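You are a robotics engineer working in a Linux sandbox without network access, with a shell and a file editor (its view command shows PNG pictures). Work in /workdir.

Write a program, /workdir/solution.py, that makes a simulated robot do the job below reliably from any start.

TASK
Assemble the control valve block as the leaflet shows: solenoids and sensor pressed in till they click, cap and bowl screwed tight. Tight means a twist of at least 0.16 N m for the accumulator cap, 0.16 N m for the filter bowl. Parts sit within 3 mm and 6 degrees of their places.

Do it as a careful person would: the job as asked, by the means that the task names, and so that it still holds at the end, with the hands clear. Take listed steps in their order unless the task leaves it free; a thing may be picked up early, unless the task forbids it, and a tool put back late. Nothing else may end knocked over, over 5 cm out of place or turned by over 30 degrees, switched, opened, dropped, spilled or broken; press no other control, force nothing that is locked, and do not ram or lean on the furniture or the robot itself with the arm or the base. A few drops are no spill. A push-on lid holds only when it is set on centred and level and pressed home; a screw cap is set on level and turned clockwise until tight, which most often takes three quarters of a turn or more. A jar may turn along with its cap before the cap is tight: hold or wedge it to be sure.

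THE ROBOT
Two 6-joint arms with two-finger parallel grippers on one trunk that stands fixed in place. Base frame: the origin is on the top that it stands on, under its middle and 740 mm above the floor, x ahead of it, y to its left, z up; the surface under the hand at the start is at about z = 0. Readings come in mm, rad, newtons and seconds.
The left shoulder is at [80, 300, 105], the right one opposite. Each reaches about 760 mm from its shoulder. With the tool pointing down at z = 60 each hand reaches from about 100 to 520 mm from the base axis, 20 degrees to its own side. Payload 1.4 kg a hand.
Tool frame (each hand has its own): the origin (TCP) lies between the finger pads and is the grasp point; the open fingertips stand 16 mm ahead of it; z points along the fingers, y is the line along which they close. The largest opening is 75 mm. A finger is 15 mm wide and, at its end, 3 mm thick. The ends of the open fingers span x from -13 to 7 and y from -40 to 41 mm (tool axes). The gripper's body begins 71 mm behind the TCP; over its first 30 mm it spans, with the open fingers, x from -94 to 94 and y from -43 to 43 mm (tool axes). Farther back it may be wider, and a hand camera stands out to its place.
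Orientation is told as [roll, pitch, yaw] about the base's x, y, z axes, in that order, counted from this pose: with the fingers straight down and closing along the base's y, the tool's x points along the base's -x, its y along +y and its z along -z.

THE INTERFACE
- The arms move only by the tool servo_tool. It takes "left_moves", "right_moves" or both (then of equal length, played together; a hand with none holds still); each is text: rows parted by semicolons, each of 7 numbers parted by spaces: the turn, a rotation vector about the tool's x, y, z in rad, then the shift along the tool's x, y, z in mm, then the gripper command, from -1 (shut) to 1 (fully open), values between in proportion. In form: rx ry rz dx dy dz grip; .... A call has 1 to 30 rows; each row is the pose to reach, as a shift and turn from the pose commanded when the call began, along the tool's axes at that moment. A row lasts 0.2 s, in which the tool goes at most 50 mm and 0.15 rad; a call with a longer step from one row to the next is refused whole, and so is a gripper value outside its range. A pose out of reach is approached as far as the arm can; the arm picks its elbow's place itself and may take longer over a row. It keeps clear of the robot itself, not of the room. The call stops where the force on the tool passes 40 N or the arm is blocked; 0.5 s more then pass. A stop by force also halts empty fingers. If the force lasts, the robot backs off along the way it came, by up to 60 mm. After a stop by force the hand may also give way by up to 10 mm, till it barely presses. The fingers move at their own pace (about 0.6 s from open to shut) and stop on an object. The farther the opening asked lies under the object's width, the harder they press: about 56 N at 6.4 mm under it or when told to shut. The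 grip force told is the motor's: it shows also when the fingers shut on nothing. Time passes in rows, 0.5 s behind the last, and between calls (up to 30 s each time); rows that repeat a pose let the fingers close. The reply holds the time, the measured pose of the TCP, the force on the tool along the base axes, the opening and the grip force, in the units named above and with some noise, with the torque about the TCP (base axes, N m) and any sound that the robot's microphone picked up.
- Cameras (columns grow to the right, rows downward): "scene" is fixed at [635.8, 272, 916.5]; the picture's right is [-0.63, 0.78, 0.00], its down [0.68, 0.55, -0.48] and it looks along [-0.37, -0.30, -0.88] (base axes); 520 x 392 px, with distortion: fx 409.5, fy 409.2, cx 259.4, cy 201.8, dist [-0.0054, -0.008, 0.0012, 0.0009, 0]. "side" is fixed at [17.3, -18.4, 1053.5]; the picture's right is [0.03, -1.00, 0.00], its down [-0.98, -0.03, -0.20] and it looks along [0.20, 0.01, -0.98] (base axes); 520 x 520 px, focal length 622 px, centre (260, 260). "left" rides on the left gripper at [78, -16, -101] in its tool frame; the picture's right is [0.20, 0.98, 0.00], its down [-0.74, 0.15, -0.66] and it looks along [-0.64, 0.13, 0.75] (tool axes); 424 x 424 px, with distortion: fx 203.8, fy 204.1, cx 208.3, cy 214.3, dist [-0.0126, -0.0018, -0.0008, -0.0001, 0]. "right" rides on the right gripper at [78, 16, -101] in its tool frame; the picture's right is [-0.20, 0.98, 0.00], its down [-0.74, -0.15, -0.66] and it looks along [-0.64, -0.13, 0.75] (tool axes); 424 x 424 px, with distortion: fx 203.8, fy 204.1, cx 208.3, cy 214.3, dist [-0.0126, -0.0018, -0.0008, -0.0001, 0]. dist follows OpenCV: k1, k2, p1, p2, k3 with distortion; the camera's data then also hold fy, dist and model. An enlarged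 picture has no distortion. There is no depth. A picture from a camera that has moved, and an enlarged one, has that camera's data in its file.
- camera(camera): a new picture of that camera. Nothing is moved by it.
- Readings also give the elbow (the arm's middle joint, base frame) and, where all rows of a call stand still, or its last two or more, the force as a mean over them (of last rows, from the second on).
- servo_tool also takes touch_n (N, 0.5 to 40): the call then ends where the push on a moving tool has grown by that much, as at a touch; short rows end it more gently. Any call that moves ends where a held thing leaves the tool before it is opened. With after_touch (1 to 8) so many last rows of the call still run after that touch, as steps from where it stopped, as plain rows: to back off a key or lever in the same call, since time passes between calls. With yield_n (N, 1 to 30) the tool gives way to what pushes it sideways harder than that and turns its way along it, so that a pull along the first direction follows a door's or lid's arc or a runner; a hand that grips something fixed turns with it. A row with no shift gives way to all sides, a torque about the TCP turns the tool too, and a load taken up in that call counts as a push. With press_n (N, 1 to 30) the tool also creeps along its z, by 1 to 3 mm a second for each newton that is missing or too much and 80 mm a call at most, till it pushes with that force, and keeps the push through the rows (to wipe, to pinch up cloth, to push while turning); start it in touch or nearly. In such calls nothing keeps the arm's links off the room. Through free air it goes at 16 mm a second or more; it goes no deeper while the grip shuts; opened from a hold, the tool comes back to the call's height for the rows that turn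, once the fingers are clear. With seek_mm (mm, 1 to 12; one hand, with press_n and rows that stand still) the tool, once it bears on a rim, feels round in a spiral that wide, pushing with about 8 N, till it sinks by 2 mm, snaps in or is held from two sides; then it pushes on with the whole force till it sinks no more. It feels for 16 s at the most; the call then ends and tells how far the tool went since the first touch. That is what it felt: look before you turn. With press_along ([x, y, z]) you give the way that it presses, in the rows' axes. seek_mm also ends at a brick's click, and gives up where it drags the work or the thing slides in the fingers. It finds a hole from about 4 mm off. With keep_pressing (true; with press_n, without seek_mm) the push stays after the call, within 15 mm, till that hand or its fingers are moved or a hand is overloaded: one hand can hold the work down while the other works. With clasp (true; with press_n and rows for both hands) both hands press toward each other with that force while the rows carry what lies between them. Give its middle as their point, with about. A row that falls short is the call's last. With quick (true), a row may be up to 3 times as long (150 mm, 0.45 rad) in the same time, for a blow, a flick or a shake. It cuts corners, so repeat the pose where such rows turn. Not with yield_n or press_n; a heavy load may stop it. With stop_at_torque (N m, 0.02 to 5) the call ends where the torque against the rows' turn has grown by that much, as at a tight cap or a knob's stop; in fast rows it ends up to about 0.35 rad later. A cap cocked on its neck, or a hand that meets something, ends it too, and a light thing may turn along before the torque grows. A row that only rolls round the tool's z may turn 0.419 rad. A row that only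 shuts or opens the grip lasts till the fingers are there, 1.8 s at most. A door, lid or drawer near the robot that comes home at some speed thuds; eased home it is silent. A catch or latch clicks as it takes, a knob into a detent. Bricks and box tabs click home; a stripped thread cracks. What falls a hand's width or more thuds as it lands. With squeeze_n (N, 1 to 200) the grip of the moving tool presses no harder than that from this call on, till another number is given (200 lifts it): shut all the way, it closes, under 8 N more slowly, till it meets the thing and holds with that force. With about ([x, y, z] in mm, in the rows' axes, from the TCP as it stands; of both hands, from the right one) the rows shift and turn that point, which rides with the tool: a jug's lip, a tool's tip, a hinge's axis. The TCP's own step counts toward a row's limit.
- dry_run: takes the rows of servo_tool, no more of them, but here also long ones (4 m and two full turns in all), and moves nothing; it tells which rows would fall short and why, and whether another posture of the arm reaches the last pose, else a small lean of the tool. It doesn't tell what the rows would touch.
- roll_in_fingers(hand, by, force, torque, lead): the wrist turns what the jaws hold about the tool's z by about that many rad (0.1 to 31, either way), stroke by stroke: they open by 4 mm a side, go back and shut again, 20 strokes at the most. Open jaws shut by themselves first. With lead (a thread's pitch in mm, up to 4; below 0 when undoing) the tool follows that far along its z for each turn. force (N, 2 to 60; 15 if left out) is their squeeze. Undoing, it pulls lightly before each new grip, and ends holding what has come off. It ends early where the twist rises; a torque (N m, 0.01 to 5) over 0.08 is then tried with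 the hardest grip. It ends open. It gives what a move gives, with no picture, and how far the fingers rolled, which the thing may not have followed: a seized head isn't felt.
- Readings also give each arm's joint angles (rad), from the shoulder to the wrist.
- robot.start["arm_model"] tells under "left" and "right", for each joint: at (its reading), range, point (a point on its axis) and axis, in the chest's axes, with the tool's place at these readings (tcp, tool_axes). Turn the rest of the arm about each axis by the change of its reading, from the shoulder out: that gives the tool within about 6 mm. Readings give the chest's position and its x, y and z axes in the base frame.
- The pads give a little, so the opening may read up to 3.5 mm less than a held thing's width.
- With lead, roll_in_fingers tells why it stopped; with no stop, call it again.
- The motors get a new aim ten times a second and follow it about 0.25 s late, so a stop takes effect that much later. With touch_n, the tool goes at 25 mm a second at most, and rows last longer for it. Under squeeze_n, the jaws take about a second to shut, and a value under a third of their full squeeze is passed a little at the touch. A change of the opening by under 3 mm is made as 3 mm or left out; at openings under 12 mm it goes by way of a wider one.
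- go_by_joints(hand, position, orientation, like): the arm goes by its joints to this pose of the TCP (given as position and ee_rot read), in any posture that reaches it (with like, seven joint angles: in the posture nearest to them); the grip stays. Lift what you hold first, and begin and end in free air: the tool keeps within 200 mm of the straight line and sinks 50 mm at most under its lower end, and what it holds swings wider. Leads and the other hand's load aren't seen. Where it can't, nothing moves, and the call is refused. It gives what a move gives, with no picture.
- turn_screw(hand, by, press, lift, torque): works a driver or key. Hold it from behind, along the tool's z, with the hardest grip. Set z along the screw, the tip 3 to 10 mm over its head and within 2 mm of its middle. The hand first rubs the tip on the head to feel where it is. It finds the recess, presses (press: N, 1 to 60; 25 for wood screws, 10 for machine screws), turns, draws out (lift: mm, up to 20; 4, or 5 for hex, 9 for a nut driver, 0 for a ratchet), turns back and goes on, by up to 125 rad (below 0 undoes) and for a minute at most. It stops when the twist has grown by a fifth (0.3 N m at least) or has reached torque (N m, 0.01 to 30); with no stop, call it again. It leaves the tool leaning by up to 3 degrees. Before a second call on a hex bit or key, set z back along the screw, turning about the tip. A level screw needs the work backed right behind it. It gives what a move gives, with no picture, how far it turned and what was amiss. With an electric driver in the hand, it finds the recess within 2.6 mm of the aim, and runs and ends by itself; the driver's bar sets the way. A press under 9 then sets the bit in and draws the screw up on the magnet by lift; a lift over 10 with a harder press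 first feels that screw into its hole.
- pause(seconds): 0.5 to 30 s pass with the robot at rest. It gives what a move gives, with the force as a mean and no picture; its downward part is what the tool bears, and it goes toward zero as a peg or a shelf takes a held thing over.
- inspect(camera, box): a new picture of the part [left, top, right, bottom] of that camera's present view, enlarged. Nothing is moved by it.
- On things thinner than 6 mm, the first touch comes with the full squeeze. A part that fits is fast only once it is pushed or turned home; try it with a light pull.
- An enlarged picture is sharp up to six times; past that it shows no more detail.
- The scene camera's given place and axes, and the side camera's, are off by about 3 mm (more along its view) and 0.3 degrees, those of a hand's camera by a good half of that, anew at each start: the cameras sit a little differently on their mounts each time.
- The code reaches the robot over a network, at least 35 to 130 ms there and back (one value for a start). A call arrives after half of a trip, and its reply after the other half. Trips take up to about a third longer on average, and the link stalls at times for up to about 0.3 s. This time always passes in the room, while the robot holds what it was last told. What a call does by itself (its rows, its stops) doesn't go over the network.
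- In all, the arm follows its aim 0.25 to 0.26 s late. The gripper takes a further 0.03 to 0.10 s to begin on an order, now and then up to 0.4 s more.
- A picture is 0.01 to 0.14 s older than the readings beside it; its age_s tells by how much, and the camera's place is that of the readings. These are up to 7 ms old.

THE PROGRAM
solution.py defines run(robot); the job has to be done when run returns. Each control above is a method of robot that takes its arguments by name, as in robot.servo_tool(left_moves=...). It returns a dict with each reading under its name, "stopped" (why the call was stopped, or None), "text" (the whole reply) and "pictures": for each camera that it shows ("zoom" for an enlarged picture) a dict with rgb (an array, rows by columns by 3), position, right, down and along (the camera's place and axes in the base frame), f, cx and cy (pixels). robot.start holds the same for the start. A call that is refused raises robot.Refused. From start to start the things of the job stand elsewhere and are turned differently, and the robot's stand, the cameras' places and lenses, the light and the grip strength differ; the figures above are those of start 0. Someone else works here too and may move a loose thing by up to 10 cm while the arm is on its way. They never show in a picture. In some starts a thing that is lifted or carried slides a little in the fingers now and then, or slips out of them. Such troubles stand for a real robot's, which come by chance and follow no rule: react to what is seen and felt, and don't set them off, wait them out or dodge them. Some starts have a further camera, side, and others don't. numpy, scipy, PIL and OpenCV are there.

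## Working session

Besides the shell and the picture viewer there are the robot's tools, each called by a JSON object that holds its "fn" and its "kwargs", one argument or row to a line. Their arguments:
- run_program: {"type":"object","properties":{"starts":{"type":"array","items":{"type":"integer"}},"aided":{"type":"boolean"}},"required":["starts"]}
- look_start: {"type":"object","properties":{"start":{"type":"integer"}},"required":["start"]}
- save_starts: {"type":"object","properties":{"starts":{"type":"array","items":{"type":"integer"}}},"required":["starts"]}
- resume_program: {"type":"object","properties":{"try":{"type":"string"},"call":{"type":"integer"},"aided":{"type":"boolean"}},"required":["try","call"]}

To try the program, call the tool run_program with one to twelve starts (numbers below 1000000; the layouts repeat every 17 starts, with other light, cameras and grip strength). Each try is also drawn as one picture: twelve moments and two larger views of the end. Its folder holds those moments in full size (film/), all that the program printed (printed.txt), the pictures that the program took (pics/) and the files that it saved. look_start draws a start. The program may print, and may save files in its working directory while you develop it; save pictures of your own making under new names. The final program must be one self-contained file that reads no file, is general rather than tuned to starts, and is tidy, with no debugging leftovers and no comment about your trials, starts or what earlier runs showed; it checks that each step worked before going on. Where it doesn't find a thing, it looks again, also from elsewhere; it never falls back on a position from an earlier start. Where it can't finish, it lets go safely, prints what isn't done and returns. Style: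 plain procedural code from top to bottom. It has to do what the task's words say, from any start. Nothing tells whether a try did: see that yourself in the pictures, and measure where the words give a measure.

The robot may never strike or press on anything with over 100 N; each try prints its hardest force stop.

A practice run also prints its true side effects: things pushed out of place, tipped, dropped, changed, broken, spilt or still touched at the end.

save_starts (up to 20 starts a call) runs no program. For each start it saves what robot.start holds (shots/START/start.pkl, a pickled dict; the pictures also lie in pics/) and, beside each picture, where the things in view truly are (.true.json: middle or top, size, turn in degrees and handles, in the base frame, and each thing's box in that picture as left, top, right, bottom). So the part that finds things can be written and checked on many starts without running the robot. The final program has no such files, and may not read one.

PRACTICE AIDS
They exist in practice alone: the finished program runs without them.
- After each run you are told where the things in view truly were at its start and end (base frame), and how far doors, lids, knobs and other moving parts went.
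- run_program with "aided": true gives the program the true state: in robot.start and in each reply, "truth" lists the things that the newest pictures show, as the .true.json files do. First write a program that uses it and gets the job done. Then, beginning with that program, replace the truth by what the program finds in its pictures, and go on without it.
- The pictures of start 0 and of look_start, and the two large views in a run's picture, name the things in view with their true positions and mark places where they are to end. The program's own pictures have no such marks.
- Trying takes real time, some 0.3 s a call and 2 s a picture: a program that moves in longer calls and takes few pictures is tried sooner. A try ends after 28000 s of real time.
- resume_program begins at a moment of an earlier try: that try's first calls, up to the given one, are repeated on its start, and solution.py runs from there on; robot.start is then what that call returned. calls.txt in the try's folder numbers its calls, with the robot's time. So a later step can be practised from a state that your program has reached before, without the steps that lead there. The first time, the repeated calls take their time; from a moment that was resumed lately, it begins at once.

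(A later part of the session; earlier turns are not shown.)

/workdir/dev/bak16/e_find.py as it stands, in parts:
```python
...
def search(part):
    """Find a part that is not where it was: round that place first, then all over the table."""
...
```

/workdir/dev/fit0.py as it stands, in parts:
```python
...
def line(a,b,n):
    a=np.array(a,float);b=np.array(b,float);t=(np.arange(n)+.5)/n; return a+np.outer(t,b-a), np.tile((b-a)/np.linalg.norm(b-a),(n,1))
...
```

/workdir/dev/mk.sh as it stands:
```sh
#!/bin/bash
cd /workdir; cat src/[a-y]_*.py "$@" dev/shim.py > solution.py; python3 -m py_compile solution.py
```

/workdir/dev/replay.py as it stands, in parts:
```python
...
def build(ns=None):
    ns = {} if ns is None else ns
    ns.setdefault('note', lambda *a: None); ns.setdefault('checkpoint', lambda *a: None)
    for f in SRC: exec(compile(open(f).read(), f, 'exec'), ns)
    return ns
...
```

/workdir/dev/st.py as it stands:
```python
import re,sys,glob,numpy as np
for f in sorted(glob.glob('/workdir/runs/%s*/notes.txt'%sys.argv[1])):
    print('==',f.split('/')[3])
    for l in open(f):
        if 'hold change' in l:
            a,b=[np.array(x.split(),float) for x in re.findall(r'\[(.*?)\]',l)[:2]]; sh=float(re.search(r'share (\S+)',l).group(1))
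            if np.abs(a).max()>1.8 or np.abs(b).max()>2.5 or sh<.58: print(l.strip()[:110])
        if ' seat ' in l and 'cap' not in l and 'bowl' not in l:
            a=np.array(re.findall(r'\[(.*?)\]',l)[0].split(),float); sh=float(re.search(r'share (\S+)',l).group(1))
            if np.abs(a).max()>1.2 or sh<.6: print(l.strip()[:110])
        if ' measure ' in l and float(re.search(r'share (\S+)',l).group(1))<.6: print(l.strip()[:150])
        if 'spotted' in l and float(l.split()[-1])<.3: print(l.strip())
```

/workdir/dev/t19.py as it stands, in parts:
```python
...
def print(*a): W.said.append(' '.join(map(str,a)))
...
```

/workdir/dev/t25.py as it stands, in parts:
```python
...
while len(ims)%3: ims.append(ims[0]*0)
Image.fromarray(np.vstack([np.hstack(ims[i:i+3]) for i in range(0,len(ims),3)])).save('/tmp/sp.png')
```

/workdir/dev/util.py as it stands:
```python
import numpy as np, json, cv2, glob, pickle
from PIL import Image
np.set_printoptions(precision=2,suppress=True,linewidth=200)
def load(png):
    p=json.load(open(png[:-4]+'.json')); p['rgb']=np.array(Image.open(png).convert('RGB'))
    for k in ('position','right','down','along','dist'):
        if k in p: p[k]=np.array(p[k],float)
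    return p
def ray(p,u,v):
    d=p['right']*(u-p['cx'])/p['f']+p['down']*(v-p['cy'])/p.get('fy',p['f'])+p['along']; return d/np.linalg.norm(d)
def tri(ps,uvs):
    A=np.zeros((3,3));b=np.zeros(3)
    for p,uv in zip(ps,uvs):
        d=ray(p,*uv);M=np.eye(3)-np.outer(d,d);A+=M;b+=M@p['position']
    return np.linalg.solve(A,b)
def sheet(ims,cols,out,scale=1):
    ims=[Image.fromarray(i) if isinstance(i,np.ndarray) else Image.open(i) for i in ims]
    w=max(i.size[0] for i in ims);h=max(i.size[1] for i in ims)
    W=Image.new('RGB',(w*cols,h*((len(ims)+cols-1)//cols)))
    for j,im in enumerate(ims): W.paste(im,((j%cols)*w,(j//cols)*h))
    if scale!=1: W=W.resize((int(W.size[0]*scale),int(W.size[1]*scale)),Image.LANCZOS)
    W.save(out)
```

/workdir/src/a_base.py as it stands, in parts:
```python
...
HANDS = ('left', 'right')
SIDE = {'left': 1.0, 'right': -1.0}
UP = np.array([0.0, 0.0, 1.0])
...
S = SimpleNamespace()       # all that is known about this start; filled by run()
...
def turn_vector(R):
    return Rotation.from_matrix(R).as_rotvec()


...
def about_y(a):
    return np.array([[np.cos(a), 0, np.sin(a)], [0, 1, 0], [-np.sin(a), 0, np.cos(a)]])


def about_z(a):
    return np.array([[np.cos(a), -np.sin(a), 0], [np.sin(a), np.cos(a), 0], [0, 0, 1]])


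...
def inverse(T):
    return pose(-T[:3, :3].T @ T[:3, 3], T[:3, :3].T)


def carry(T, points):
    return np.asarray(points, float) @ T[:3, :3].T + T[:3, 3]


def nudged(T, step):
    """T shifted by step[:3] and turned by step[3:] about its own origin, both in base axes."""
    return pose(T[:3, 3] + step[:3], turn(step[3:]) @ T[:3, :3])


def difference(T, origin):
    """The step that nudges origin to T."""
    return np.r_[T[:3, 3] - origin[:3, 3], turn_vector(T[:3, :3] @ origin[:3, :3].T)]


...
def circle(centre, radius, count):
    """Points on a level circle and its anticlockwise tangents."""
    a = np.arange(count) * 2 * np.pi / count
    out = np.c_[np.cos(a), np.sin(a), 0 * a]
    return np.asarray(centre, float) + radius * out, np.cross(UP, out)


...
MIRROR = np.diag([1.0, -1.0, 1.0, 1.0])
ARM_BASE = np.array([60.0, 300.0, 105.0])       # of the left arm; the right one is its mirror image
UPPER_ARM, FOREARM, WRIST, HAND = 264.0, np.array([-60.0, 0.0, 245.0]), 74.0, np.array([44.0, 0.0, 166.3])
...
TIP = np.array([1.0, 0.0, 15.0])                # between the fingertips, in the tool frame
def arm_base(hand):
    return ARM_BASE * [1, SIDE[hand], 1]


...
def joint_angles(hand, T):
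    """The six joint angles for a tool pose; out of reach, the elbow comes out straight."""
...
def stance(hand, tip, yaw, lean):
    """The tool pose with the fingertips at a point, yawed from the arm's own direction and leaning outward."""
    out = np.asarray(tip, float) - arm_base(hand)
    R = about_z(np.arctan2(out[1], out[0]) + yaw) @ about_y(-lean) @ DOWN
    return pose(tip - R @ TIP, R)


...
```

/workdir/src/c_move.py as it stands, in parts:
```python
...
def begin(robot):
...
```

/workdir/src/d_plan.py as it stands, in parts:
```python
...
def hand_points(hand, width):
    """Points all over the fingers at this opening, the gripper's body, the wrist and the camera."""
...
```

```bash
cd /workdir; sed -n 14,60p runs/020_start29/notes.txt | cut -c1-200; grep -n -B9 "TROUBLE" runs/020_start40/notes.txt | cut -c1-200 | head -70; python3 - <<'E'
import pickle
log=pickle.load(open('runs/020_start29/log.pkl','rb'))
for n,name,kw,r,dt in log:
    if 60<=n<=70 and name=='servo_tool': print(n,r['text'][:900],'\n')
E
```

```text
59 block [ 295.53 -146.4     0.  ] 101
61 shift piston merit 0.45 [3.  4.5 0. ]
62 measure piston moved [ 0.28 -1.83 -1.59] at [100.28 190.28  15.41] [-0.   -0.01  1.  ] share 0.87 238
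62 ===== piston left [ 1.43 -0.62  2.6   1.17  1.95  1.56] []
64 shift piston merit 0.41 [ 1.5 -3.   0. ]
65 measure piston moved [-0.57  0.13  0.89] at [101.21 187.4   16.29] [-0.01  0.    1.  ] share 0.92 240
66    settle [-0.19 -0.33  0.46 -0.07 -0.05  0.03]
67    !! None True  38.0 [-1.   1.7 -0.1]
68 shift piston merit 0.33 [0. 0. 0.]
69 measure piston moved [-0.7   0.06  0.34] at [100.52 187.47  16.63] [-0.01  0.01  1.  ] share 0.94 246
70    !! None True  38.0 [-1.4  0.2  0.9]
70    settle [ -1.34   0.57 -15.44  -0.15  -0.17  -0.05]
71    !! None True  38.0 [0.1 0.1 1.3]
71 TROUBLE the left hand is held up
75 shift piston merit 0.45 [0.  4.5 0. ]
76 measure piston moved [-0.33 -1.87 -1.13] at [100.19 190.1   15.5 ] [-0.01 -0.    1.  ] share 0.88 240
76 ===== piston left [ 1.44 -0.63  2.6   1.17  1.95  1.57] []
78 shift piston merit 0.39 [ 1.5 -3.   0. ]
79 measure piston moved [-0.26  0.42  0.85] at [101.43 187.52  16.35] [-0.01  0.01  1.  ] share 0.93 242
80    settle [ 0.26 -0.16 -0.23  0.12  0.18  0.08]
81    !! None True  38.0 [-1.  -0.2  1.1]
82 shift piston merit 0.31 [0. 0. 0.]
83 measure piston moved [-0.96 -0.33  0.15] at [100.47 187.19  16.5 ] [-0.01  0.01  1.  ] share 0.94 240
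84    !! None True  38.0 [1.2 0.1 0.2]
84    settle [ -0.92   0.05 -18.19   0.15   0.17   0.16]
85    !! None True  38.0 [-1.4  1.   1.2]
85 TROUBLE the left hand is held up
89 shift piston merit 0.45 [0.  4.5 0. ]
90 measure piston moved [-0.16 -1.47 -1.07] at [100.31 190.21  15.43] [-0.01 -0.    1.  ] share 0.90 246
90 ===== piston left [ 1.44 -0.63  2.6   1.17  1.95  1.57] []
92 shift piston merit 0.40 [ 0. -3.  0.]
93 measure piston moved [0.52 0.3  0.93] at [100.83 187.52  16.36] [-0.01  0.01  1.  ] share 0.93 242
94    settle [ 0.19 -0.17  0.4  -0.09 -0.12 -0.3 ]
95    !! None True  38.0 [-0.6 -0.2  0. ]
96 shift piston merit 0.33 [-3.  -1.5  0. ]
97 measure piston moved [2.35 1.01 0.19] at [100.18 187.03  16.55] [-0.01  0.01  1.  ] share 0.95 248
98    !! None True  38.0 [-0.1 -0.6  0.9]
98    settle [ -0.72  -0.22 -19.27  -0.14  -0.13  -0.32]
99    !! None True  38.0 [ 1.2 -0.3 -0.1]
99 TROUBLE the left hand is held up
103 shift piston merit 0.46 [-1.5  4.5  0. ]
104 measure piston moved [ 0.78 -1.57 -1.02] at [ 99.47 189.96  15.53] [-0.01 -0.    1.  ] share 0.89 243
104 ===== piston left [ 1.44 -0.63  2.6   1.17  1.95  1.57] []
106 shift piston merit 0.38 [ 3. -3.  0.]
107 measure piston moved [-1.71  0.22  1.11] at [100.76 187.18  16.64] [-0.01  0.01  1.  ] share 0.93 243
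108    settle [ 0.26 -0.74  0.78 -0.19  0.14  0.2 ]
109    !! None True  38.0 [0.  0.5 1.2]
314-446    turn -1.42 [  0.91  -1.82  -1.11 -66.32] 0.55 [ 2.4 -0.3  3.6] 44.0
315-450 seat bowl [-0.3   0.41  1.07] [-0.21  0.14] share 0.97 184
316-454 shift sensor merit 0.37 [ 0.  -1.5  0. ]
317-455 measure sensor moved [-0.44  0.85  0.08] at [ 129.56 -250.08   22.08] [0. 0. 1.] share 0.97 210
318-455 ===== sensor right [ 0.19 -0.36  2.53  1.16  1.48  0.46] []
319-457    !! None True  32.2 [ 0.7  0.9 -0.1]
320-458 shift sensor merit 0.44 [ 0.  -1.5  0. ]
321-459 measure sensor moved [0.16 0.9  0.12] at [ 129.72 -250.69   22.2 ] [0. 0. 1.] share 0.89 180
322-460    settle [ -2.2   -1.76 -10.3   -0.66   1.07   0.25]
323:461 TROUBLE the right hand is held up
324-463    !! None True  32.2 [0.6 0.2 0.9]
325-466 shift sensor merit 0.38 [0. 0. 0.]
326-467 measure sensor moved [-0.24  0.42  0.17] at [ 129.48 -250.26   22.37] [0. 0. 1.] share 0.98 212
327-467 ===== sensor right [ 0.25 -0.48  2.56  1.16  1.52  0.53] []
328-470 shift sensor merit 0.48 [ 0.  -1.5  0. ]
329-471 measure sensor moved [0.23 0.76 0.02] at [ 129.71 -251.     22.39] [0. 0. 1.] share 0.91 179
330-472    settle [-5.32 -3.77 -9.61 -0.48  1.39 -0.02]
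331:473 TROUBLE the right hand is held up
332-478 shift sensor merit 0.38 [0. 0. 0.]
333-479 measure sensor moved [ 0.03  0.78 -0.18] at [ 129.73 -250.22   22.21] [0. 0. 1.] share 0.96 208
334-479 ===== sensor right [ 0.19 -0.36  2.53  1.16  1.48  0.46] []
335-481    !! None True  32.2 [0.3 0.3 1.1]
336-482 shift sensor merit 0.44 [ 0.  -1.5  0. ]
337-483 measure sensor moved [-0.49  0.84  0.45] at [ 129.24 -250.88   22.65] [0. 0. 1.] share 0.89 180
338-484    !! None True  32.2 [-0.2  0.3 -0.8]
339-484    settle [ -3.2   -3.35 -20.44  -0.54   0.67  -0.08]
340-485    !! None True  32.2 [ 0.8 -0.8  0.4]
341:485 TROUBLE the right hand is held up
60 t: 106.7
left_position: [104.8, 202.1, 156.6]
left_ee_rot: [-0.026, -0.391, -1.241]
left_contact_force: [-1.0, -0.8, 1.1]
left_wrist_torque: [-0.02, -0.03, 0.01]
left_grip_width: 0.0
left_grasp_force: 39.6
left_joint angles: [1.063, -0.803, 0.0, 2.175, 1.389, 1.477, -0.164]
left_elbow: [-23.0, 449.0, 288.2]
right_position: [255.4, -492.7, 171.1]
right_ee_rot: [-0.021, -0.375, -0.764]
right_contact_force: [0.3, -0.6, -0.2]
right_wrist_torque: [0.01, 0.03, 0.01]
right_grip_width: 0.0
right_grasp_force: 36.0
right_joint angles: [-0.766, -0.157, 0.0, 1.789, 1.134, 1.59, -0.002]
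right_elbow: [45.0, -285.0, 366.0]
left joints allow a turn about the tool's z of: [1.745, -1.571]
chest position: [-0.0, 0.1, 104.9]
chest axes: [[1.0, 0.0, 0.0], [0.0, 1.0, 0.0], [0.0, 0.0, 1.0]] 

63 t: 111.4
left_position: [88.4, 168.1, 87.7]
left_ee_rot: [-0.089, -0.327, 0.169]
left_contact_force: [-1.1, -1.5, 1.7]
left_wrist_torque: [0.01, -0.01, -0.01]
left_grip_width: 38.0
left_grasp_force: 0.0
left_joint angles: [1.449, -0.641, 0.0, 2.389, 1.314, 1.901, 1.59]
left_elbow: [43.0, 437.0, 317.0]
right_position: [255.4, -492.7, 171.1]
right_ee_rot: [-0.021, -0.375, -0.764]
right_contact_force: [0.0, 0.0, -0.8]
right_wrist_torque: [0.04, 0.06, 0.01]
right_grip_width: 0.0
right_grasp_force: 36.3
right_joint angles: [-0.766, -0.157, 0.0, 1.789, 1.134, 1.59, -0.002]
right_elbow: [45.0, -285.0, 366.0]
left joints allow a turn about the tool's z of: [1.571, -0.349]
chest position: [-0.0, 0.1, 104.9]
chest axes: [[1.0, 0.0, 0.0], [0.0, 1.0, 0.0], [0.0, 0.0, 1.0]] 

66 t: 115.3
left_position: [89.4, 165.3, 59.7]
left_ee_rot: [-0.096, -0.328, 0.169]
left_contact_force: [0.9, -0.7, -0.6]
left_wrist_torque: [-0.04, -0.05, -0.01]
left_grip_width: 38.0
left_grasp_force: 0.0
left_joint angles: [1.447, -0.634, 0.0, 2.498, 1.192, 1.902, 1.587]
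left_elbow: [42.8, 435.1, 317.9]
right_position: [255.4, -492.7, 171.1]
right_ee_rot: [-0.021, -0.377, -0.765]
right_contact_force: [0.2, 0.4, -0.5]
right_wrist_torque: [0.01, -0.04, -0.02]
right_grip_width: 0.0
right_grasp_force: 36.1
right_joint angles: [-0.766, -0.157, 0.0, 1.789, 1.133, 1.59, -0.002]
right_elbow: [45.0, -285.0, 366.0]
left joints allow a turn about the tool's z of: [1.396, -0.349]
chest position: [-0.0, 0.1, 104.9]
chest axes: [[1.0, 0.0, 0.0], [0.0, 1.0, 0.0], [0.0, 0.0, 1.0]] 

67 t: 116.3
left_position: [90.1, 164.3, 57.0]
left_ee_rot: [-0.1, -0.328, 0.171]
left_contact_force: [-1.0, 1.7, -0.1]
left_wrist_torque: [0.03, 0.01, 0.01]
left_grip_width: 38.0
left_grasp_force: 0.0
left_joint angles: [1.443, -0.632, 0.0, 2.508, 1.175, 1.902, 1.583]
left_elbow: [42.8, 435.1, 317.9]
left hand out of reach, approached as far as the arm can: row 2 (row 2: the arm would meet the robot's body; short by 9.0 mm and 0.0 rad)
right_position: [255.4, -492.7, 171.1]
right_ee_rot: [-0.021, -0.377, -0.765]
right_contact_force: [-0.5, 0.1, 0.0]
right_wrist_torque: [0.0, -0.02, 0.04]
right_grip_width: 0.0
right_grasp_force: 35.5
right_joint angles: [-0.766, -0.157, 0.0, 1.789, 1.133, 1.59, -0.002]
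right_elbow: [45.0, -285.0, 366.0]
left joints allow a turn about the tool's z of: [1.396, -0.349]
chest position: [-0.0, 0.1, 104.9]
chest axes: [[1.0, 0.0, 0.0], [0.0, 1.0, 0.0], [0.0, 0.0, 

70 t: 117.2
left_position: [89.8, 164.5, 55.9]
left_ee_rot: [-0.098, -0.328, 0.171]
left_contact_force: [-1.4, 0.2, 0.9]
left_wrist_torque: [0.01, 0.02, 0.01]
left_grip_width: 38.0
left_grasp_force: 0.1
left_joint angles: [1.447, -0.632, 0.0, 2.513, 1.173, 1.902, 1.585]
left_elbow: [42.8, 435.1, 317.9]
left hand out of reach, approached as far as the arm can: row 1 (row 1: the arm would meet the robot's body; short by 4.0 mm and 0.0 rad)
right_position: [255.4, -492.7, 171.1]
right_ee_rot: [-0.021, -0.377, -0.765]
right_contact_force: [0.1, 1.3, 0.9]
right_wrist_torque: [0.01, 0.04, -0.02]
right_grip_width: 0.0
right_grasp_force: 36.7
right_joint angles: [-0.766, -0.157, 0.0, 1.789, 1.133, 1.59, -0.002]
right_elbow: [45.0, -285.0, 366.0]
left joints allow a turn about the tool's z of: [1.396, 0.0]
chest position: [-0.0, 0.1, 104.9]
chest axes: [[1.0, 0.0, 0.0], [0.0, 1.0, 0.0], [0.0, 0.0, 1 
```

```bash
cd /workdir; python3 dev/st.py 020 | cut -c1-200 | head -80
```

```text
== 020_start19
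575 hold change [-0.23  2.15  0.06] [-0.23 -0.06  0.09] share 0.93 165 w 6.6
== 020_start25
52    spotted sensor [385.   -52.38   0.  ] 0.21
277 measure bowl moved [ 1.08 -1.33  0.18] at [536.94 326.75  28.16] [-0. -0.  1.] share 0.03 7
443 measure sensor moved [-0.77 -1.23  0.97] at [387.23 -55.12  22.97] [-0. -0.  1.] share 0.39 79
== 020_start27
283 hold change [ 0.56 -1.84  0.3 ] [-0.03 -0.13  0.01] share 0.97 144 w 44.2
478 measure green moved [-3.3   0.34  0.3 ] at [229.56 118.95  27.43] [-0. -0.  1.] share 0.36 38
792 hold change [ 1.96 -0.01 -0.84] [-0.02 -0.02  0.01] share 0.92 184 w 27.4
== 020_start29
== 020_start30
56 measure solenoid moved [ 0.45 -0.2  -0.63] at [ 355.45 -177.27   25.87] [-0. -0.  1.] share 0.19 41
== 020_start32
== 020_start33
== 020_start40
```

```bash
cd /workdir; cat > dev/e11.py <<'E'

def run(robot):
    import pickle
    begin(robot)
    rng = np.random.default_rng(1); out = []
    def rows_to(hand, Ts):
        rows = []
        for T in Ts:
            step = inverse(S.arms[hand].aim) @ T
            rows.append(' '.join('%.4f' % v for v in (*turn_vector(step[:3, :3]), *step[:3, 3], 0)))
        return '; '.join(rows)
    for i in range(700):
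        hand = HANDS[i % 2]
        yaw, lean, z = rng.uniform(-1.85, 1.85), rng.uniform(-0.6, 0.8), rng.uniform(5, 120) if i % 3 else rng.uniform(5, 40)
        if i < 500:
            heading = rng.uniform(-1.6, 1.6)
            tips = [arm_base(hand) * [1, 1, 0] + [r * np.cos(heading), r * np.sin(heading), z] for r in np.arange(225, 50, -6)]
        else:
            heading = rng.uniform(1.3, 1.85) * -SIDE[hand]; r = rng.uniform(180, 560)
            tips = [arm_base(hand) * [1, 1, 0] + [r * np.cos(heading * s), r * np.sin(heading * s), z] for s in np.linspace(0.6, 1, 30)]
        Ts = [stance(hand, tip, yaw, lean) for tip in tips]
        try:
            reply = robot.dry_run(**{hand + '_moves': rows_to(hand, Ts)})
            out.append((hand, Ts, reply['text']))
            if i < 6: print(reply['text'][:700], '\n')
        except robot.Refused as e:
            if i < 20: print('refused', e)
    pickle.dump(out, open('probe.pkl', 'wb'))
E
dev/mk.sh dev/e11.py
```

```text
(no output)
```

{"fn": "run_program", "kwargs": {
  "starts": [0],
  "aided": true
}}

```text
start 0: the program ran to its end; ended at 32 s after 700 calls; force stops 0; side effects: none; picture: runs/021_start0/film.png
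truly, at the start (base frame, mm): green valve spool middle [445.0, -72.0, 28.0], turned -124.0 degrees; red valve spool middle [260.0, 275.0, 32.0], turned -90.0 degrees; blue valve spool middle [406.0, 82.0, 28.0], turned 60.0 degrees; yellow valve spool middle [260.0, 235.0, 32.0], turned -90.0 degrees; accumulator piston middle [483.0, 157.0, 17.0], turned 163.0 degrees; filter cartridge middle [176.0, 47.0, 23.0], turned -176.0 degrees; shift solenoid middle [175.0, -48.0, 27.0], turned 51.0 degrees; shift solenoid middle [431.0, -131.0, 27.0], turned -118.0 degrees; shift solenoid middle [339.0, -286.0, 27.0], turned -105.0 degrees; shift solenoid middle [433.0, -258.0, 27.0], turned 65.0 degrees; accumulator cap middle [478.0, 267.0, 14.0], turned -172.0 degrees; filter bowl middle [369.0, 154.0, 26.0], turned -75.0 degrees; pressure sensor middle [108.0, -24.0, 22.0], turned -28.0 degrees; leaflet middle [595.0, -125.0, 133.0], turned -87.0 degrees; small seal box middle [635.0, -470.0, 24.0], turned -92.0 degrees; small seal bin middle [653.0, -470.0, 38.0], turned -91.0 degrees
truly, at the end (base frame, mm): green valve spool middle [445.0, -72.0, 28.0], turned -124.0 degrees; red valve spool middle [260.0, 275.0, 32.0], turned -90.0 degrees; blue valve spool middle [406.0, 82.0, 28.0], turned 60.0 degrees; yellow valve spool middle [260.0, 235.0, 32.0], turned -90.0 degrees; accumulator piston middle [483.0, 157.0, 17.0], turned 163.0 degrees; filter cartridge middle [176.0, 47.0, 23.0], turned -176.0 degrees; shift solenoid middle [175.0, -48.0, 27.0], turned 51.0 degrees; shift solenoid middle [431.0, -131.0, 27.0], turned -118.0 degrees; shift solenoid middle [339.0, -286.0, 27.0], turned -105.0 degrees; shift solenoid middle [433.0, -258.0, 27.0],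 turned 65.0 degrees; accumulator cap middle [478.0, 267.0, 14.0], turned -172.0 degrees; filter bowl middle [369.0, 154.0, 26.0], turned -75.0 degrees; pressure sensor middle [108.0, -24.0, 22.0], turned -28.0 degrees; leaflet middle [595.0, -125.0, 133.0], turned -87.0 degrees; small seal box middle [635.0, -470.0, 24.0], turned -92.0 degrees; small seal bin middle [653.0, -470.0, 38.0], turned -91.0 degrees
left hand would fall short: row 1, 2, 3, 4, 5, 6, 7, 8, 9, 10, 11, 12, 13, 14, 15, 16, 17, 18, 19, 20, 21, 22, 23, 24, 25, 26, 27, 28, 29, 30 (row 1: the arm would meet the robot's body; short by 117.0 mm and 0.489 rad; no clear posture reaches the last pose from here) 

right hand would fall short: row 24, 25, 26, 27, 28, 29, 30 (row 24: the arm would meet the robot's body; short by 6.0 mm and 0.0 rad; no clear posture reaches the last pose from here) 

left hand would fall short: row 1, 2, 3, 4, 5, 6, 7, 8, 9, 10, 11, 12, 13, 14, 15, 16, 17, 18, 19, 20, 21, 22, 23, 24, 25, 26, 27, 28, 29, 30 (row 1: joint 4 at its end (1 is at the shoulder); short by 67.0 mm and 0.367 rad; no clear posture reaches the last pose from here) 

right hand would fall short: row 18, 19, 20, 21, 22, 23, 24, 25, 26, 27, 28, 29, 30 (row 18: the arm would meet the robot's body; short by 4.0 mm and 0.0 rad; no clear posture reaches the last pose from here) 

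left hand would fall short: row 18, 19, 20, 21, 22, 23, 24, 25, 26, 27, 28, 29, 30 (row 18: the arm would meet the robot's body; short by 8.0 mm and 0.0 rad; no clear posture reaches the last pose from here) 

right hand would fall short: row 1, 2, 3, 4, 5, 6, 7, 8, 9, 10, 11, 12, 13, 14, 15, 16, 17, 18, 19, 20, 21, 22, 23, 24, 25, 26, 27, 28, 29, 30 (row 1: the arm would meet the robot's body; short by 26.0 mm and 0.157 rad; no clear posture reaches the last pose from here)
```

```bash
cd /workdir/dev; cat > t27.py <<'E'
from replay import *
import re,collections
ns=build(globals())
np.set_printoptions(precision=2,suppress=True,linewidth=250)
P=pickle.load(open('../runs/021_start0/probe.pkl','rb'))
why=collections.Counter(); free=[]; hit=[]; other=[]
for i,(hand,Ts,text) in enumerate(P):
    m=re.search(r'row ([\d, ]+) \(row (\d+): (.*?); short by ([\d.]+) mm and ([\d.]+)',text)
    M=(lambda T:T) if hand=='left' else (lambda T:MIRROR@T@MIRROR)
    Ts=[M(T) for T in Ts]
    if not m: why['ok']+=1; free+=Ts; continue
    bad={int(x) for x in m[1].split(',')}; first=int(m[2]); why[(m[3],first>1)]+=1
    free+=[T for k,T in enumerate(Ts) if k+1 not in bad]
    if first>1:
        d=difference(Ts[first-1],Ts[first-2]); L=np.linalg.norm(d[:3]); Tb=nudged(Ts[first-2],d*np.clip(1-float(m[4])/L,-1,1))
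        (hit if 'body' in m[3] else other).append((i,Tb,m[3]))
print(why,len(free),len(hit))
pickle.dump((free,hit,other),open('/tmp/probe.pkl','wb'))
for i,T,w in other[:25]: print(i,w[:30],joint_angles('left',T))
for i,T,w in hit[:30]+hit[-25:]:
    q=joint_angles('left',T); pts=carry(T,hand_points('left',37))-ARM_BASE*[1,1,0]; r=np.hypot(pts[:,0],pts[:,1]); k=r.argmin()
    w=T[:3,3]-T[:3,:3]@HAND-ARM_BASE*[1,1,0]
    print(i,q,'tip',carry(T,TIP).round(),'nearest r %.0f z %.0f'%(r[k],pts[k,2]),hand_points('left',37)[k].round(),'wrist r %.0f z %.0f'%(np.hypot(*w[:2]),w[2]))
E
python3 t27.py
```

```text
Counter({("the arm would meet the robot's body", True): 487, 'ok': 71, ('joint 4 at its end (1 is at the shoulder)', False): 64, ("the arm would meet the robot's body", False): 29, ('joint 4 at its end (1 is at the shoulder)', True): 19, ('joint 6 at its end (1 is at the shoulder)', True): 13, ('the arm would meet the other arm', True): 7, ('joint 6 at its end (1 is at the shoulder)', False): 6, ('joint 4, 6 at its end (1 is at the shoulder)', True): 3, ("the arm can't take that pose from this posture", True): 1}) 11384 487
7 joint 6 at its end (1 is at th [-0.54 -0.41  2.42  1.47  2.26  2.07]
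14 joint 4 at its end (1 is at th [ 0.56 -0.47  2.23  1.53  2.16  1.83]
19 joint 4 at its end (1 is at th [ 0.41 -0.88  2.41  1.52  0.89 -1.43]
33 joint 6 at its end (1 is at th [ 0.55 -0.33  2.41  1.28  1.14 -2.07]
44 joint 4 at its end (1 is at th [ 0.92 -0.59  2.2   1.54  1.48 -1.55]
46 joint 4 at its end (1 is at th [ 1.38 -0.55  2.22  1.54  1.73 -1.16]
59 joint 4 at its end (1 is at th [-2.19 -0.9   2.33  1.54  1.01 -1.25]
94 joint 4, 6 at its end (1 is at [-1.62 -0.28  2.26  1.5   0.88 -2.07]
95 the arm can't take that pose f [ 2.38 -0.95  2.44  1.47  2.28  1.31]
118 joint 4 at its end (1 is at th [-0.73 -1.01  2.36  1.5   2.02  0.97]
135 joint 6 at its end (1 is at th [ 0.2  -0.07  2.27  1.23  0.97 -2.07]
179 joint 4 at its end (1 is at th [ 0.54 -0.14  2.17  1.53  1.3   0.53]
187 joint 6 at its end (1 is at th [ 0.78 -0.05  2.06  1.47  0.87 -2.07]
191 joint 4 at its end (1 is at th [ 0.59 -0.34  2.21  1.53  1.29  0.82]
199 joint 4 at its end (1 is at th [ 1.37 -0.17  1.98  1.54  2.11  1.96]
221 joint 4 at its end (1 is at th [ 0.37 -0.24  2.16  1.54  1.28  0.72]
226 joint 4 at its end (1 is at th [ 0.39 -0.44  2.17  1.53  1.67 -0.67]
236 joint 4 at its end (1 is at th [ 0.11 -0.48  2.22  1.53  1.72 -0.87]
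242 joint 4 at its end (1 is at th [-0.91 -0.22  2.08  1.53  1.71 -0.51]
260 joint 4 at its end (1 is at th [ 0.27 -0.37  2.13  1.53  1.55  0.12]
307 joint 6 at its end (1 is at th [-0.14 -0.19  2.24  1.38  0.97 -2.06]
326 joint 6 at its end (1 is at th [0.54 0.01 2.08 1.35 2.16 2.08]
328 joint 4 at its end (1 is at th [-0.82 -0.41  2.12  1.54  1.15 -1.84]
329 joint 4, 6 at its end (1 is at [-0.41 -0.4   2.3   1.51  1.01 -2.07]
349 joint 4, 6 at its end (1 is at [-0.35 -0.41  2.24  1.54  2.    2.08]
1 [-0.52 -0.55  2.26  1.44  1.57  0.47] tip [149. 327. 100.] nearest r 57 z 203 [ 71.   3. -87.] wrist r 132 z 281
3 [ 0.16 -0.87  2.72  0.98  1.97  0.88] tip [186. 319.  16.] nearest r 40 z 214 [ -10.   35. -205.] wrist r 93 z 196
4 [ 1.1  -0.44  2.5   1.1   1.6  -1.01] tip [155. 210.  28.] nearest r 86 z 96 [  7. -46. -52.] wrist r 151 z 208
6 [ 0.94 -0.45  2.51  1.24  1.96  1.97] tip [159. 214.  24.] nearest r 84 z 104 [-45.  46. -52.] wrist r 139 z 208
8 [-1.   -1.01  2.5   1.3   1.91  0.73] tip [ 83. 395.  75.] nearest r 10 z 275 [ -10.   35. -205.] wrist r 61 z 257
9 [-1.52 -0.41  2.49  1.07  1.71  1.58] tip [ 87. 458.  21.] nearest r 113 z 91 [-28.  46. -52.] wrist r 159 z 207
10 [ 1.28 -0.99  2.53  1.27  2.07  0.95] tip [141. 222.  73.] nearest r 22 z 235 [ -10.   35. -172.] wrist r 66 z 249
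11 [ 0.98 -0.57  2.4   1.26  1.47 -1.08] tip [146. 209.  64.] nearest r 78 z 130 [  7. -46. -52.] wrist r 134 z 249
12 [-1.33 -0.49  2.53  1.19  1.03 -1.74] tip [144. 410.  29.] nearest r 88 z 83 [  7. -46. -52.] wrist r 134 z 207
13 [-1.01 -0.49  2.53  1.04  2.09  1.45] tip [ 97. 456.  27.] nearest r 102 z 110 [  8.  44. -85.] wrist r 146 z 207
15 [0.14 0.04 2.42 1.25 1.42 0.23] tip [113. 255.  28.] nearest r 50 z 30 [ 7. 22. 16.] wrist r 191 z 153
16 [-0.93 -0.32  2.47  1.14  1.43  0.74] tip [166. 351.  30.] nearest r 81 z 97 [  7.  46. -52.] wrist r 163 z 198
17 [-0.73 -0.43  2.59  1.19  0.85 -1.88] tip [201. 308.  22.] nearest r 83 z 67 [  7. -46. -52.] wrist r 131 z 186
18 [ 1.25 -0.34  2.45  1.04  1.56  1.19] tip [ 68. 138.  26.] nearest r 116 z 93 [  7.  46. -52.] wrist r 173 z 207
20 [ 0.62 -0.32  2.24  1.47  1.5   0.29] tip [113. 230.  93.] nearest r 46 z 217 [101.   3. -87.] wrist r 170 z 257
21 [-0.42 -0.02  2.38  1.22  1.84 -0.51] tip [114. 400.  34.] nearest r 70 z 172 [101. -37. -87.] wrist r 198 z 170
22 [ 1.24 -0.4   2.28  1.41  1.61 -0.25] tip [106. 224.  85.] nearest r 3 z 218 [ 101.  -37. -104.] wrist r 157 z 257
23 [-0.51  0.08  2.35  1.3   1.5   0.11] tip [128. 317.  35.] nearest r 45 z 176 [101.   3. -87.] wrist r 205 z 161
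24 [-0.78 -0.54  2.56  1.1   1.28 -1.52] tip [160. 388.  18.] nearest r 87 z 83 [ -2. -46. -52.] wrist r 132 z 205
25 [ 0.61 -0.56  2.25  1.45  1.57 -0.38] tip [142. 263. 105.] nearest r 13 z 241 [  71.  -37. -122.] wrist r 130 z 286
26 [ 0.56 -0.44  2.36  1.31  1.49  0.73] tip [123. 208.  68.] nearest r 73 z 135 [  7.  46. -52.] wrist r 151 z 242
27 [-0.81 -0.31  2.55  0.98  1.82 -1.27] tip [ 93. 459.  14.] nearest r 111 z 71 [-28. -46. -52.] wrist r 163 z 178
28 [ 0.84 -0.77  2.4   1.35  1.13 -1.21] tip [103. 192.  85.] nearest r 51 z 171 [  8. -44. -85.] wrist r 96 z 267
29 [-0.31 -0.59  2.35  1.39  1.57  0.29] tip [140. 311.  81.] nearest r 33 z 184 [ 71.   3. -87.] wrist r 125 z 262
30 [ 0.59 -0.8   2.68  0.74  1.83  0.41] tip [219. 227.  30.] nearest r 53 z 91 [ 101.    3. -122.] wrist r 119 z 207
31 [-1.01 -0.23  2.42  1.03  1.56  0.13] tip [134. 404.  18.] nearest r 41 z 128 [101.   3. -87.] wrist r 188 z 194
32 [ 0.07 -0.32  2.41  1.19  1.64 -0.48] tip [166. 326.  41.] nearest r 41 z 192 [ 101.  -37. -122.] wrist r 169 z 213
34 [ 0.39 -1.03  2.54  1.1   2.02  0.63] tip [202. 300.  84.] nearest r 15 z 262 [ -10.   35. -205.] wrist r 73 z 253
35 [-1.37 -0.44  2.48  1.09  1.65  1.37] tip [118. 439.  29.] nearest r 106 z 96 [ -2.  46. -52.] wrist r 154 z 214
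36 [-0.85 -0.52  2.63  0.54  1.58  0.03] tip [198. 461.  15.] nearest r 59 z 88 [ 101.    3. -122.] wrist r 165 z 196
615 [ 1.35 -0.02  2.21  0.67  1.19 -0.92] tip [90.  6. 22.] nearest r 191 z 99 [ 101.  -37. -122.] wrist r 270 z 204
621 [1.31 0.68 1.49 1.36 1.28 0.62] tip [61. -8. 14.] nearest r 282 z 151 [101.   3. -87.] wrist r 394 z 154
622 [1.63 0.4  1.47 1.3  1.74 1.78] tip [ 24. -74.  70.] nearest r 320 z 150 [-80.  46. -52.] wrist r 373 z 257
629 [ 1.63 -0.25  2.33  0.84  1.87  0.92] tip [65. 71. 36.] nearest r 160 z 245 [ -10.   35. -205.] wrist r 214 z 221
633 [ 1.33 -0.24  2.42  0.49  1.16 -0.66] tip [81. 22. 31.] nearest r 138 z 85 [ 101.  -37. -122.] wrist r 225 z 205
637 [1.45 0.1  1.95 0.89 1.6  0.15] tip [95.  4. 50.] nearest r 174 z 164 [ 101.    3. -122.] wrist r 306 z 236
639 [ 1.29 -0.17  2.4   0.3   1.14 -0.53] tip [ 94. -21.  38.] nearest r 166 z 73 [ 101.  -37. -122.] wrist r 248 z 203
647 [ 1.54  0.47  1.63  1.14  1.79 -1.16] tip [150. -37.  31.] nearest r 306 z 97 [  7. -46. -52.] wrist r 373 z 196
648 [ 1.56  0.48  1.61  0.97  1.51 -0.6 ] tip [ 78. -68.  11.] nearest r 259 z 137 [ 101.  -37. -122.] wrist r 390 z 196
650 [1.27 0.15 2.07 0.88 1.87 1.43] tip [158.  21.   6.] nearest r 247 z 68 [  7.  46. -52.] wrist r 294 z 192
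653 [ 1.48 -0.09  2.32  0.7   1.25 -0.96] tip [61. 42.  9.] nearest r 168 z 98 [ 101.  -37. -122.] wrist r 243 z 194
657 [1.4  0.35 1.81 1.23 1.52 0.21] tip [84. 57. 30.] nearest r 175 z 154 [101.   3. -87.] wrist r 330 z 194
658 [1.24 0.45 1.82 0.99 1.15 1.29] tip [ 57. -42.  11.] nearest r 296 z 70 [ -2.  46. -52.] wrist r 353 z 156
660 [1.41 0.24 1.99 1.07 1.56 0.08] tip [91. 72. 13.] nearest r 148 z 129 [101.   3. -87.] wrist r 303 z 185
663 [1.44 0.77 1.05 1.31 1.7  1.48] tip [ 100. -155.   31.] nearest r 410 z 97 [  7.  46. -52.] wrist r 458 z 217
666 [ 1.45  0.22  2.1   1.11  1.74 -0.52] tip [135. 119.  13.] nearest r 128 z 142 [101. -37. -87.] wrist r 276 z 170
672 [ 1.29 -0.03  2.3   0.94  0.92 -1.67] tip [51. 60. 12.] nearest r 189 z 62 [  7. -46. -52.] wrist r 235 z 184
674 [ 1.44  0.55  1.5   0.57  1.18 -0.59] tip [  78. -197.   34.] nearest r 348 z 84 [ 101.  -37. -122.] wrist r 440 z 206
676 [ 1.56  0.33  1.48  1.37  1.57 -0.02] tip [ 64.  -3. 101.] nearest r 207 z 207 [101. -17. -87.] wrist r 355 z 280
681 [ 1.65  0.62  1.39  0.89  1.53 -0.16] tip [  24. -135.   10.] nearest r 303 z 120 [ 101.  -37. -122.] wrist r 438 z 197
682 [ 1.58  0.75  1.31  1.25  1.97 -1.16] tip [166. -90.  17.] nearest r 362 z 80 [  7. -46. -52.] wrist r 432 z 163
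683 [1.39 0.78 1.03 1.33 1.54 1.38] tip [  92. -150.   38.] nearest r 405 z 105 [  7.  46. -52.] wrist r 457 z 218
684 [1.45 0.36 1.72 0.85 1.68 0.5 ] tip [104. -68.  24.] nearest r 264 z 135 [ 101.    3. -122.] wrist r 372 z 211
687 [ 1.43  0.09  2.15  0.92  1.57 -0.18] tip [101.  80.  10.] nearest r 121 z 113 [101. -37. -87.] wrist r 271 z 190
697 [ 1.42  0.46  1.92  1.3   1.8  -0.36] tip [143. 123.  15.] nearest r 150 z 155 [101. -37. -87.] wrist r 312 z 142
```

```bash
cd /workdir/dev; cat > t28.py <<'E'
from replay import *
from scipy.optimize import least_squares
ns=build(globals())
np.set_printoptions(precision=1,suppress=True,linewidth=250)
free,hit,other=pickle.load(open('/tmp/probe.pkl','rb'))
def chain(T):
    q=joint_angles('left',T); R=about_z(-q[0]); p=ARM_BASE+R@[20.,0,0]; out=[p]
    for a,l in zip(q[1:4],(UPPER_ARM*UP,FOREARM,WRIST*UP)):
        R=R@about_y(a); p=p+R@l; out.append(p)
    return out
def prep(Ts): return np.array(Ts),np.array([chain(T) for T in Ts])
H=prep([h[1] for h in hit]); F=prep(free[::3])
def segd(P,a,b):
    a=np.broadcast_to(a,(len(P),3))[:,None]; b=np.broadcast_to(b,(len(P),3))[:,None]; d=b-a
    t=np.clip(((P-a)*d).sum(2)/(d*d).sum(2),0,1); return np.linalg.norm(P-a-t[...,None]*d,axis=2)
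K=int(sys.argv[1])
def dist(x,D,full=False):
    T,C=D; sp=x[:4*K].reshape(K,4); y=x[4*K:]
    P=np.einsum('nij,kj->nki',T[:,:3,:3],sp[:,:3])+T[:,None,:3,3]
    A=segd(P,[y[0],300,-50],[y[0],300,y[1]])-sp[:,3]-40
    B=segd(P,C[:,0],C[:,1])-sp[:,3]-y[2]
    Cc=segd(P,[y[3],y[4],-50],[y[3],y[4],1000])-sp[:,3]-y[5]
    Wr=segd(C[:,2:4],[y[3],y[4],-50],[y[3],y[4],1000])-y[6]
    M=np.concatenate([A,B,Cc,Wr],1)
    return M if full else M.min(1)
rng=np.random.default_rng(0); best=None
for trial in range(int(sys.argv[2])):
    sp=np.c_[rng.uniform(-40,20,K),rng.uniform(-20,20,K),np.linspace(0,-140,K)+rng.normal(0,10,K),np.r_[15,np.full(K-1,50)]]
    x0=np.r_[sp.ravel(),60,105,30,0,0,40,80]
    r=least_squares(lambda x:np.r_[dist(x,H),np.minimum(dist(x,F),0),(x-x0)*.01],x0,loss='soft_l1',f_scale=3,max_nfev=60)
    if best is None or r.cost<best.cost: best=r
x=best.x; print(best.cost); print(x[:4*K].reshape(K,4)); print(x[4*K:])
M=dist(x,H,True); d=M.min(1); print('hit',np.percentile(d,[1,10,50,90,99]),'free',np.percentile(dist(x,F),[0,.1,1,5]))
print(np.bincount(M.argmin(1),minlength=3*K+2))
for i in np.argsort(-np.abs(d))[:12]: print(hit[i][0],round(d[i]),M[i].argmin(),joint_angles('left',hit[i][1]).round(2).tolist(),carry(hit[i][1],TIP))
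E
(timeout 500 python3 t28.py 4 4 > /tmp/a.txt 2>&1 & timeout 500 python3 t28.py 7 3 > /tmp/b.txt 2>&1; wait); cat /tmp/a.txt /tmp/b.txt
```

```text
8149.551756396882
[[  11.1   58.3  -18.9  104.3]
 [ -33.2   -6.7  -53.4  170.7]
 [  91.7  -19.2 -128.3  116. ]
 [ -53.   -32.7 -126.4  152.5]]
[  7.9 -30.2 -59.8   8.5  -6.  -88.6  45.5]
hit [-21.9  -6.5   1.4  11.2  39.5] free [-22.2 -17.3  -6.    1.8]
[ 83  70  10   0  25 123 110   1   3  26   8  23   4   1]
663 102 8 [1.44, 0.77, 1.05, 1.31, 1.7, 1.48] [ 100.3 -154.6   31.5]
683 98 8 [1.39, 0.78, 1.03, 1.33, 1.54, 1.38] [  91.9 -149.6   38.2]
550 92 8 [1.29, 0.93, 0.91, 1.48, 1.14, 1.17] [  72.1 -142.3   40.6]
674 89 11 [1.44, 0.55, 1.5, 0.57, 1.18, -0.59] [  77.8 -196.9   33.8]
555 44 9 [1.09, 0.26, 2.12, 1.09, 1.11, 0.9] [53.5 70.4 23.3]
682 39 11 [1.58, 0.75, 1.31, 1.25, 1.97, -1.16] [166.  -89.9  16.9]
505 -38 9 [1.58, 0.08, 1.74, 1.21, 1.6, 0.24] [ 53.2  20.5 108.7]
579 -35 9 [1.44, 0.15, 1.99, 1.04, 1.06, -1.64] [48.9  3.9 32.6]
565 -35 13 [1.7, 0.06, 2.01, 0.62, 1.85, 0.52] [ 41.2 -57.   58.2]
658 33 9 [1.24, 0.45, 1.82, 0.99, 1.15, 1.29] [ 56.9 -42.4  10.7]
582 24 1 [1.66, -0.13, 2.36, 0.98, 1.74, -1.23] [114.1 107.7  20.7]
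676 -23 9 [1.56, 0.33, 1.48, 1.37, 1.57, -0.02] [ 63.7  -3.1 101.1]
7178.878085593078
[[   2.    40.8  -16.6  127.7]
 [   6.4  -61.4  -53.4  126. ]
 [  -3.2   52.8  -60.8  132.6]
 [ -59.8   30.4  -96.4  163.9]
 [  86.3  -19.3 -123.2  130.8]
 [ -17.8   -9.7 -104.7   11.6]
 [ -63.7  -31.2  -84.7  163. ]]
[   7.2  -52.4  -71.2   19.6   -6.4 -106.9   -5. ]
hit [-18.5  -5.4   1.1  11.1  41.3] free [-22.4 -15.6  -4.7   2.7]
[ 71  19   1   1   8   0   2  29  82  55   7 137   0   9   2  16   4  10   8   0  26   0   0]
674 104 15 [1.44, 0.55, 1.5, 0.57, 1.18, -0.59] [  77.8 -196.9   33.8]
550 98 14 [1.29, 0.93, 0.91, 1.48, 1.14, 1.17] [  72.1 -142.3   40.6]
683 95 16 [1.39, 0.78, 1.03, 1.33, 1.54, 1.38] [  91.9 -149.6   38.2]
663 94 16 [1.44, 0.77, 1.05, 1.31, 1.7, 1.48] [ 100.3 -154.6   31.5]
682 44 20 [1.58, 0.75, 1.31, 1.25, 1.97, -1.16] [166.  -89.9  16.9]
555 41 15 [1.09, 0.26, 2.12, 1.09, 1.11, 0.9] [53.5 70.4 23.3]
150 31 11 [-0.96, 0.16, 2.22, 1.25, 1.82, -0.43] [ 77.8 436.8  32. ]
391 28 13 [1.08, -0.3, 2.4, 1.26, 1.02, -1.96] [ 75.9 141.8  37.4]
658 26 14 [1.24, 0.45, 1.82, 0.99, 1.15, 1.29] [ 56.9 -42.4  10.7]
351 26 8 [1.43, -0.32, 2.38, 1.09, 1.58, -0.78] [113.2 158.7  38.4]
156 -26 0 [0.1, -0.19, 2.54, 1.14, 1.44, 0.35] [115.7 254.4  12. ]
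531 25 15 [1.75, -0.17, 2.29, 1.12, 2.13, 1.75] [82.3 93.5 38.6]
```

```bash
cd /workdir/dev; cat > t29.py <<'E'
from replay import *
ns=build(globals())
free,hit,other=pickle.load(open('/tmp/probe.pkl','rb'))
hp=hand_points('left',37)
def links(T):
    q=joint_angles('left',T); R=about_z(-q[0]); p=ARM_BASE+R@[20.,0,0]; out=[p]
    for a,l in zip(q[1:4],(UPPER_ARM*UP,FOREARM,WRIST*UP)):
        R=R@about_y(a); p=p+R@l; out.append(p)
    return np.array(out)
P=np.vstack([carry(T,hp) for T in free])
L=np.array([links(T) for T in free]); t=np.linspace(0,1,12)[:,None,None]
Q=np.vstack([(L[:,1]*(1-t)+L[:,2]*t).reshape(-1,3),(L[:,2]*(1-t)+L[:,3]*t).reshape(-1,3)])
ims=[]
for z0,z1 in((0,30),(30,60),(60,90),(90,120),(120,150),(150,190),(190,250),(250,420)):
    im=np.full((420,780,3),255,np.uint8)
    for X,c in((P,(0,0,200)),(Q,(0,160,0))):
        p=X[(X[:,2]>=z0)&(X[:,2]<z1)]; u=(520-p[:,1]).astype(int); v=(300-p[:,0]).astype(int); ok=(u>=0)&(u<780)&(v>=0)&(v<420); im[v[ok],u[ok]]=c
    for y in range(-200,501,100): cv2.line(im,(520-y,0),(520-y,420),(200,200,200),1); cv2.putText(im,str(y),(520-y,412),0,.4,(0,0,0))
    for x in range(-100,301,100): cv2.line(im,(0,300-x),(780,300-x),(200,200,200),1)
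    cv2.circle(im,(220,240),3,(255,0,0),-1); cv2.circle(im,(520,300),3,(255,0,0),-1)
    cv2.putText(im,'z %d-%d'%(z0,z1),(5,390),0,.6,(0,0,0)); ims.append(im)
Image.fromarray(np.vstack([np.hstack(ims[i:i+2]) for i in range(0,8,2)])).save('/tmp/sp.png')
E
python3 t29.py
```

```text
(no output)
```

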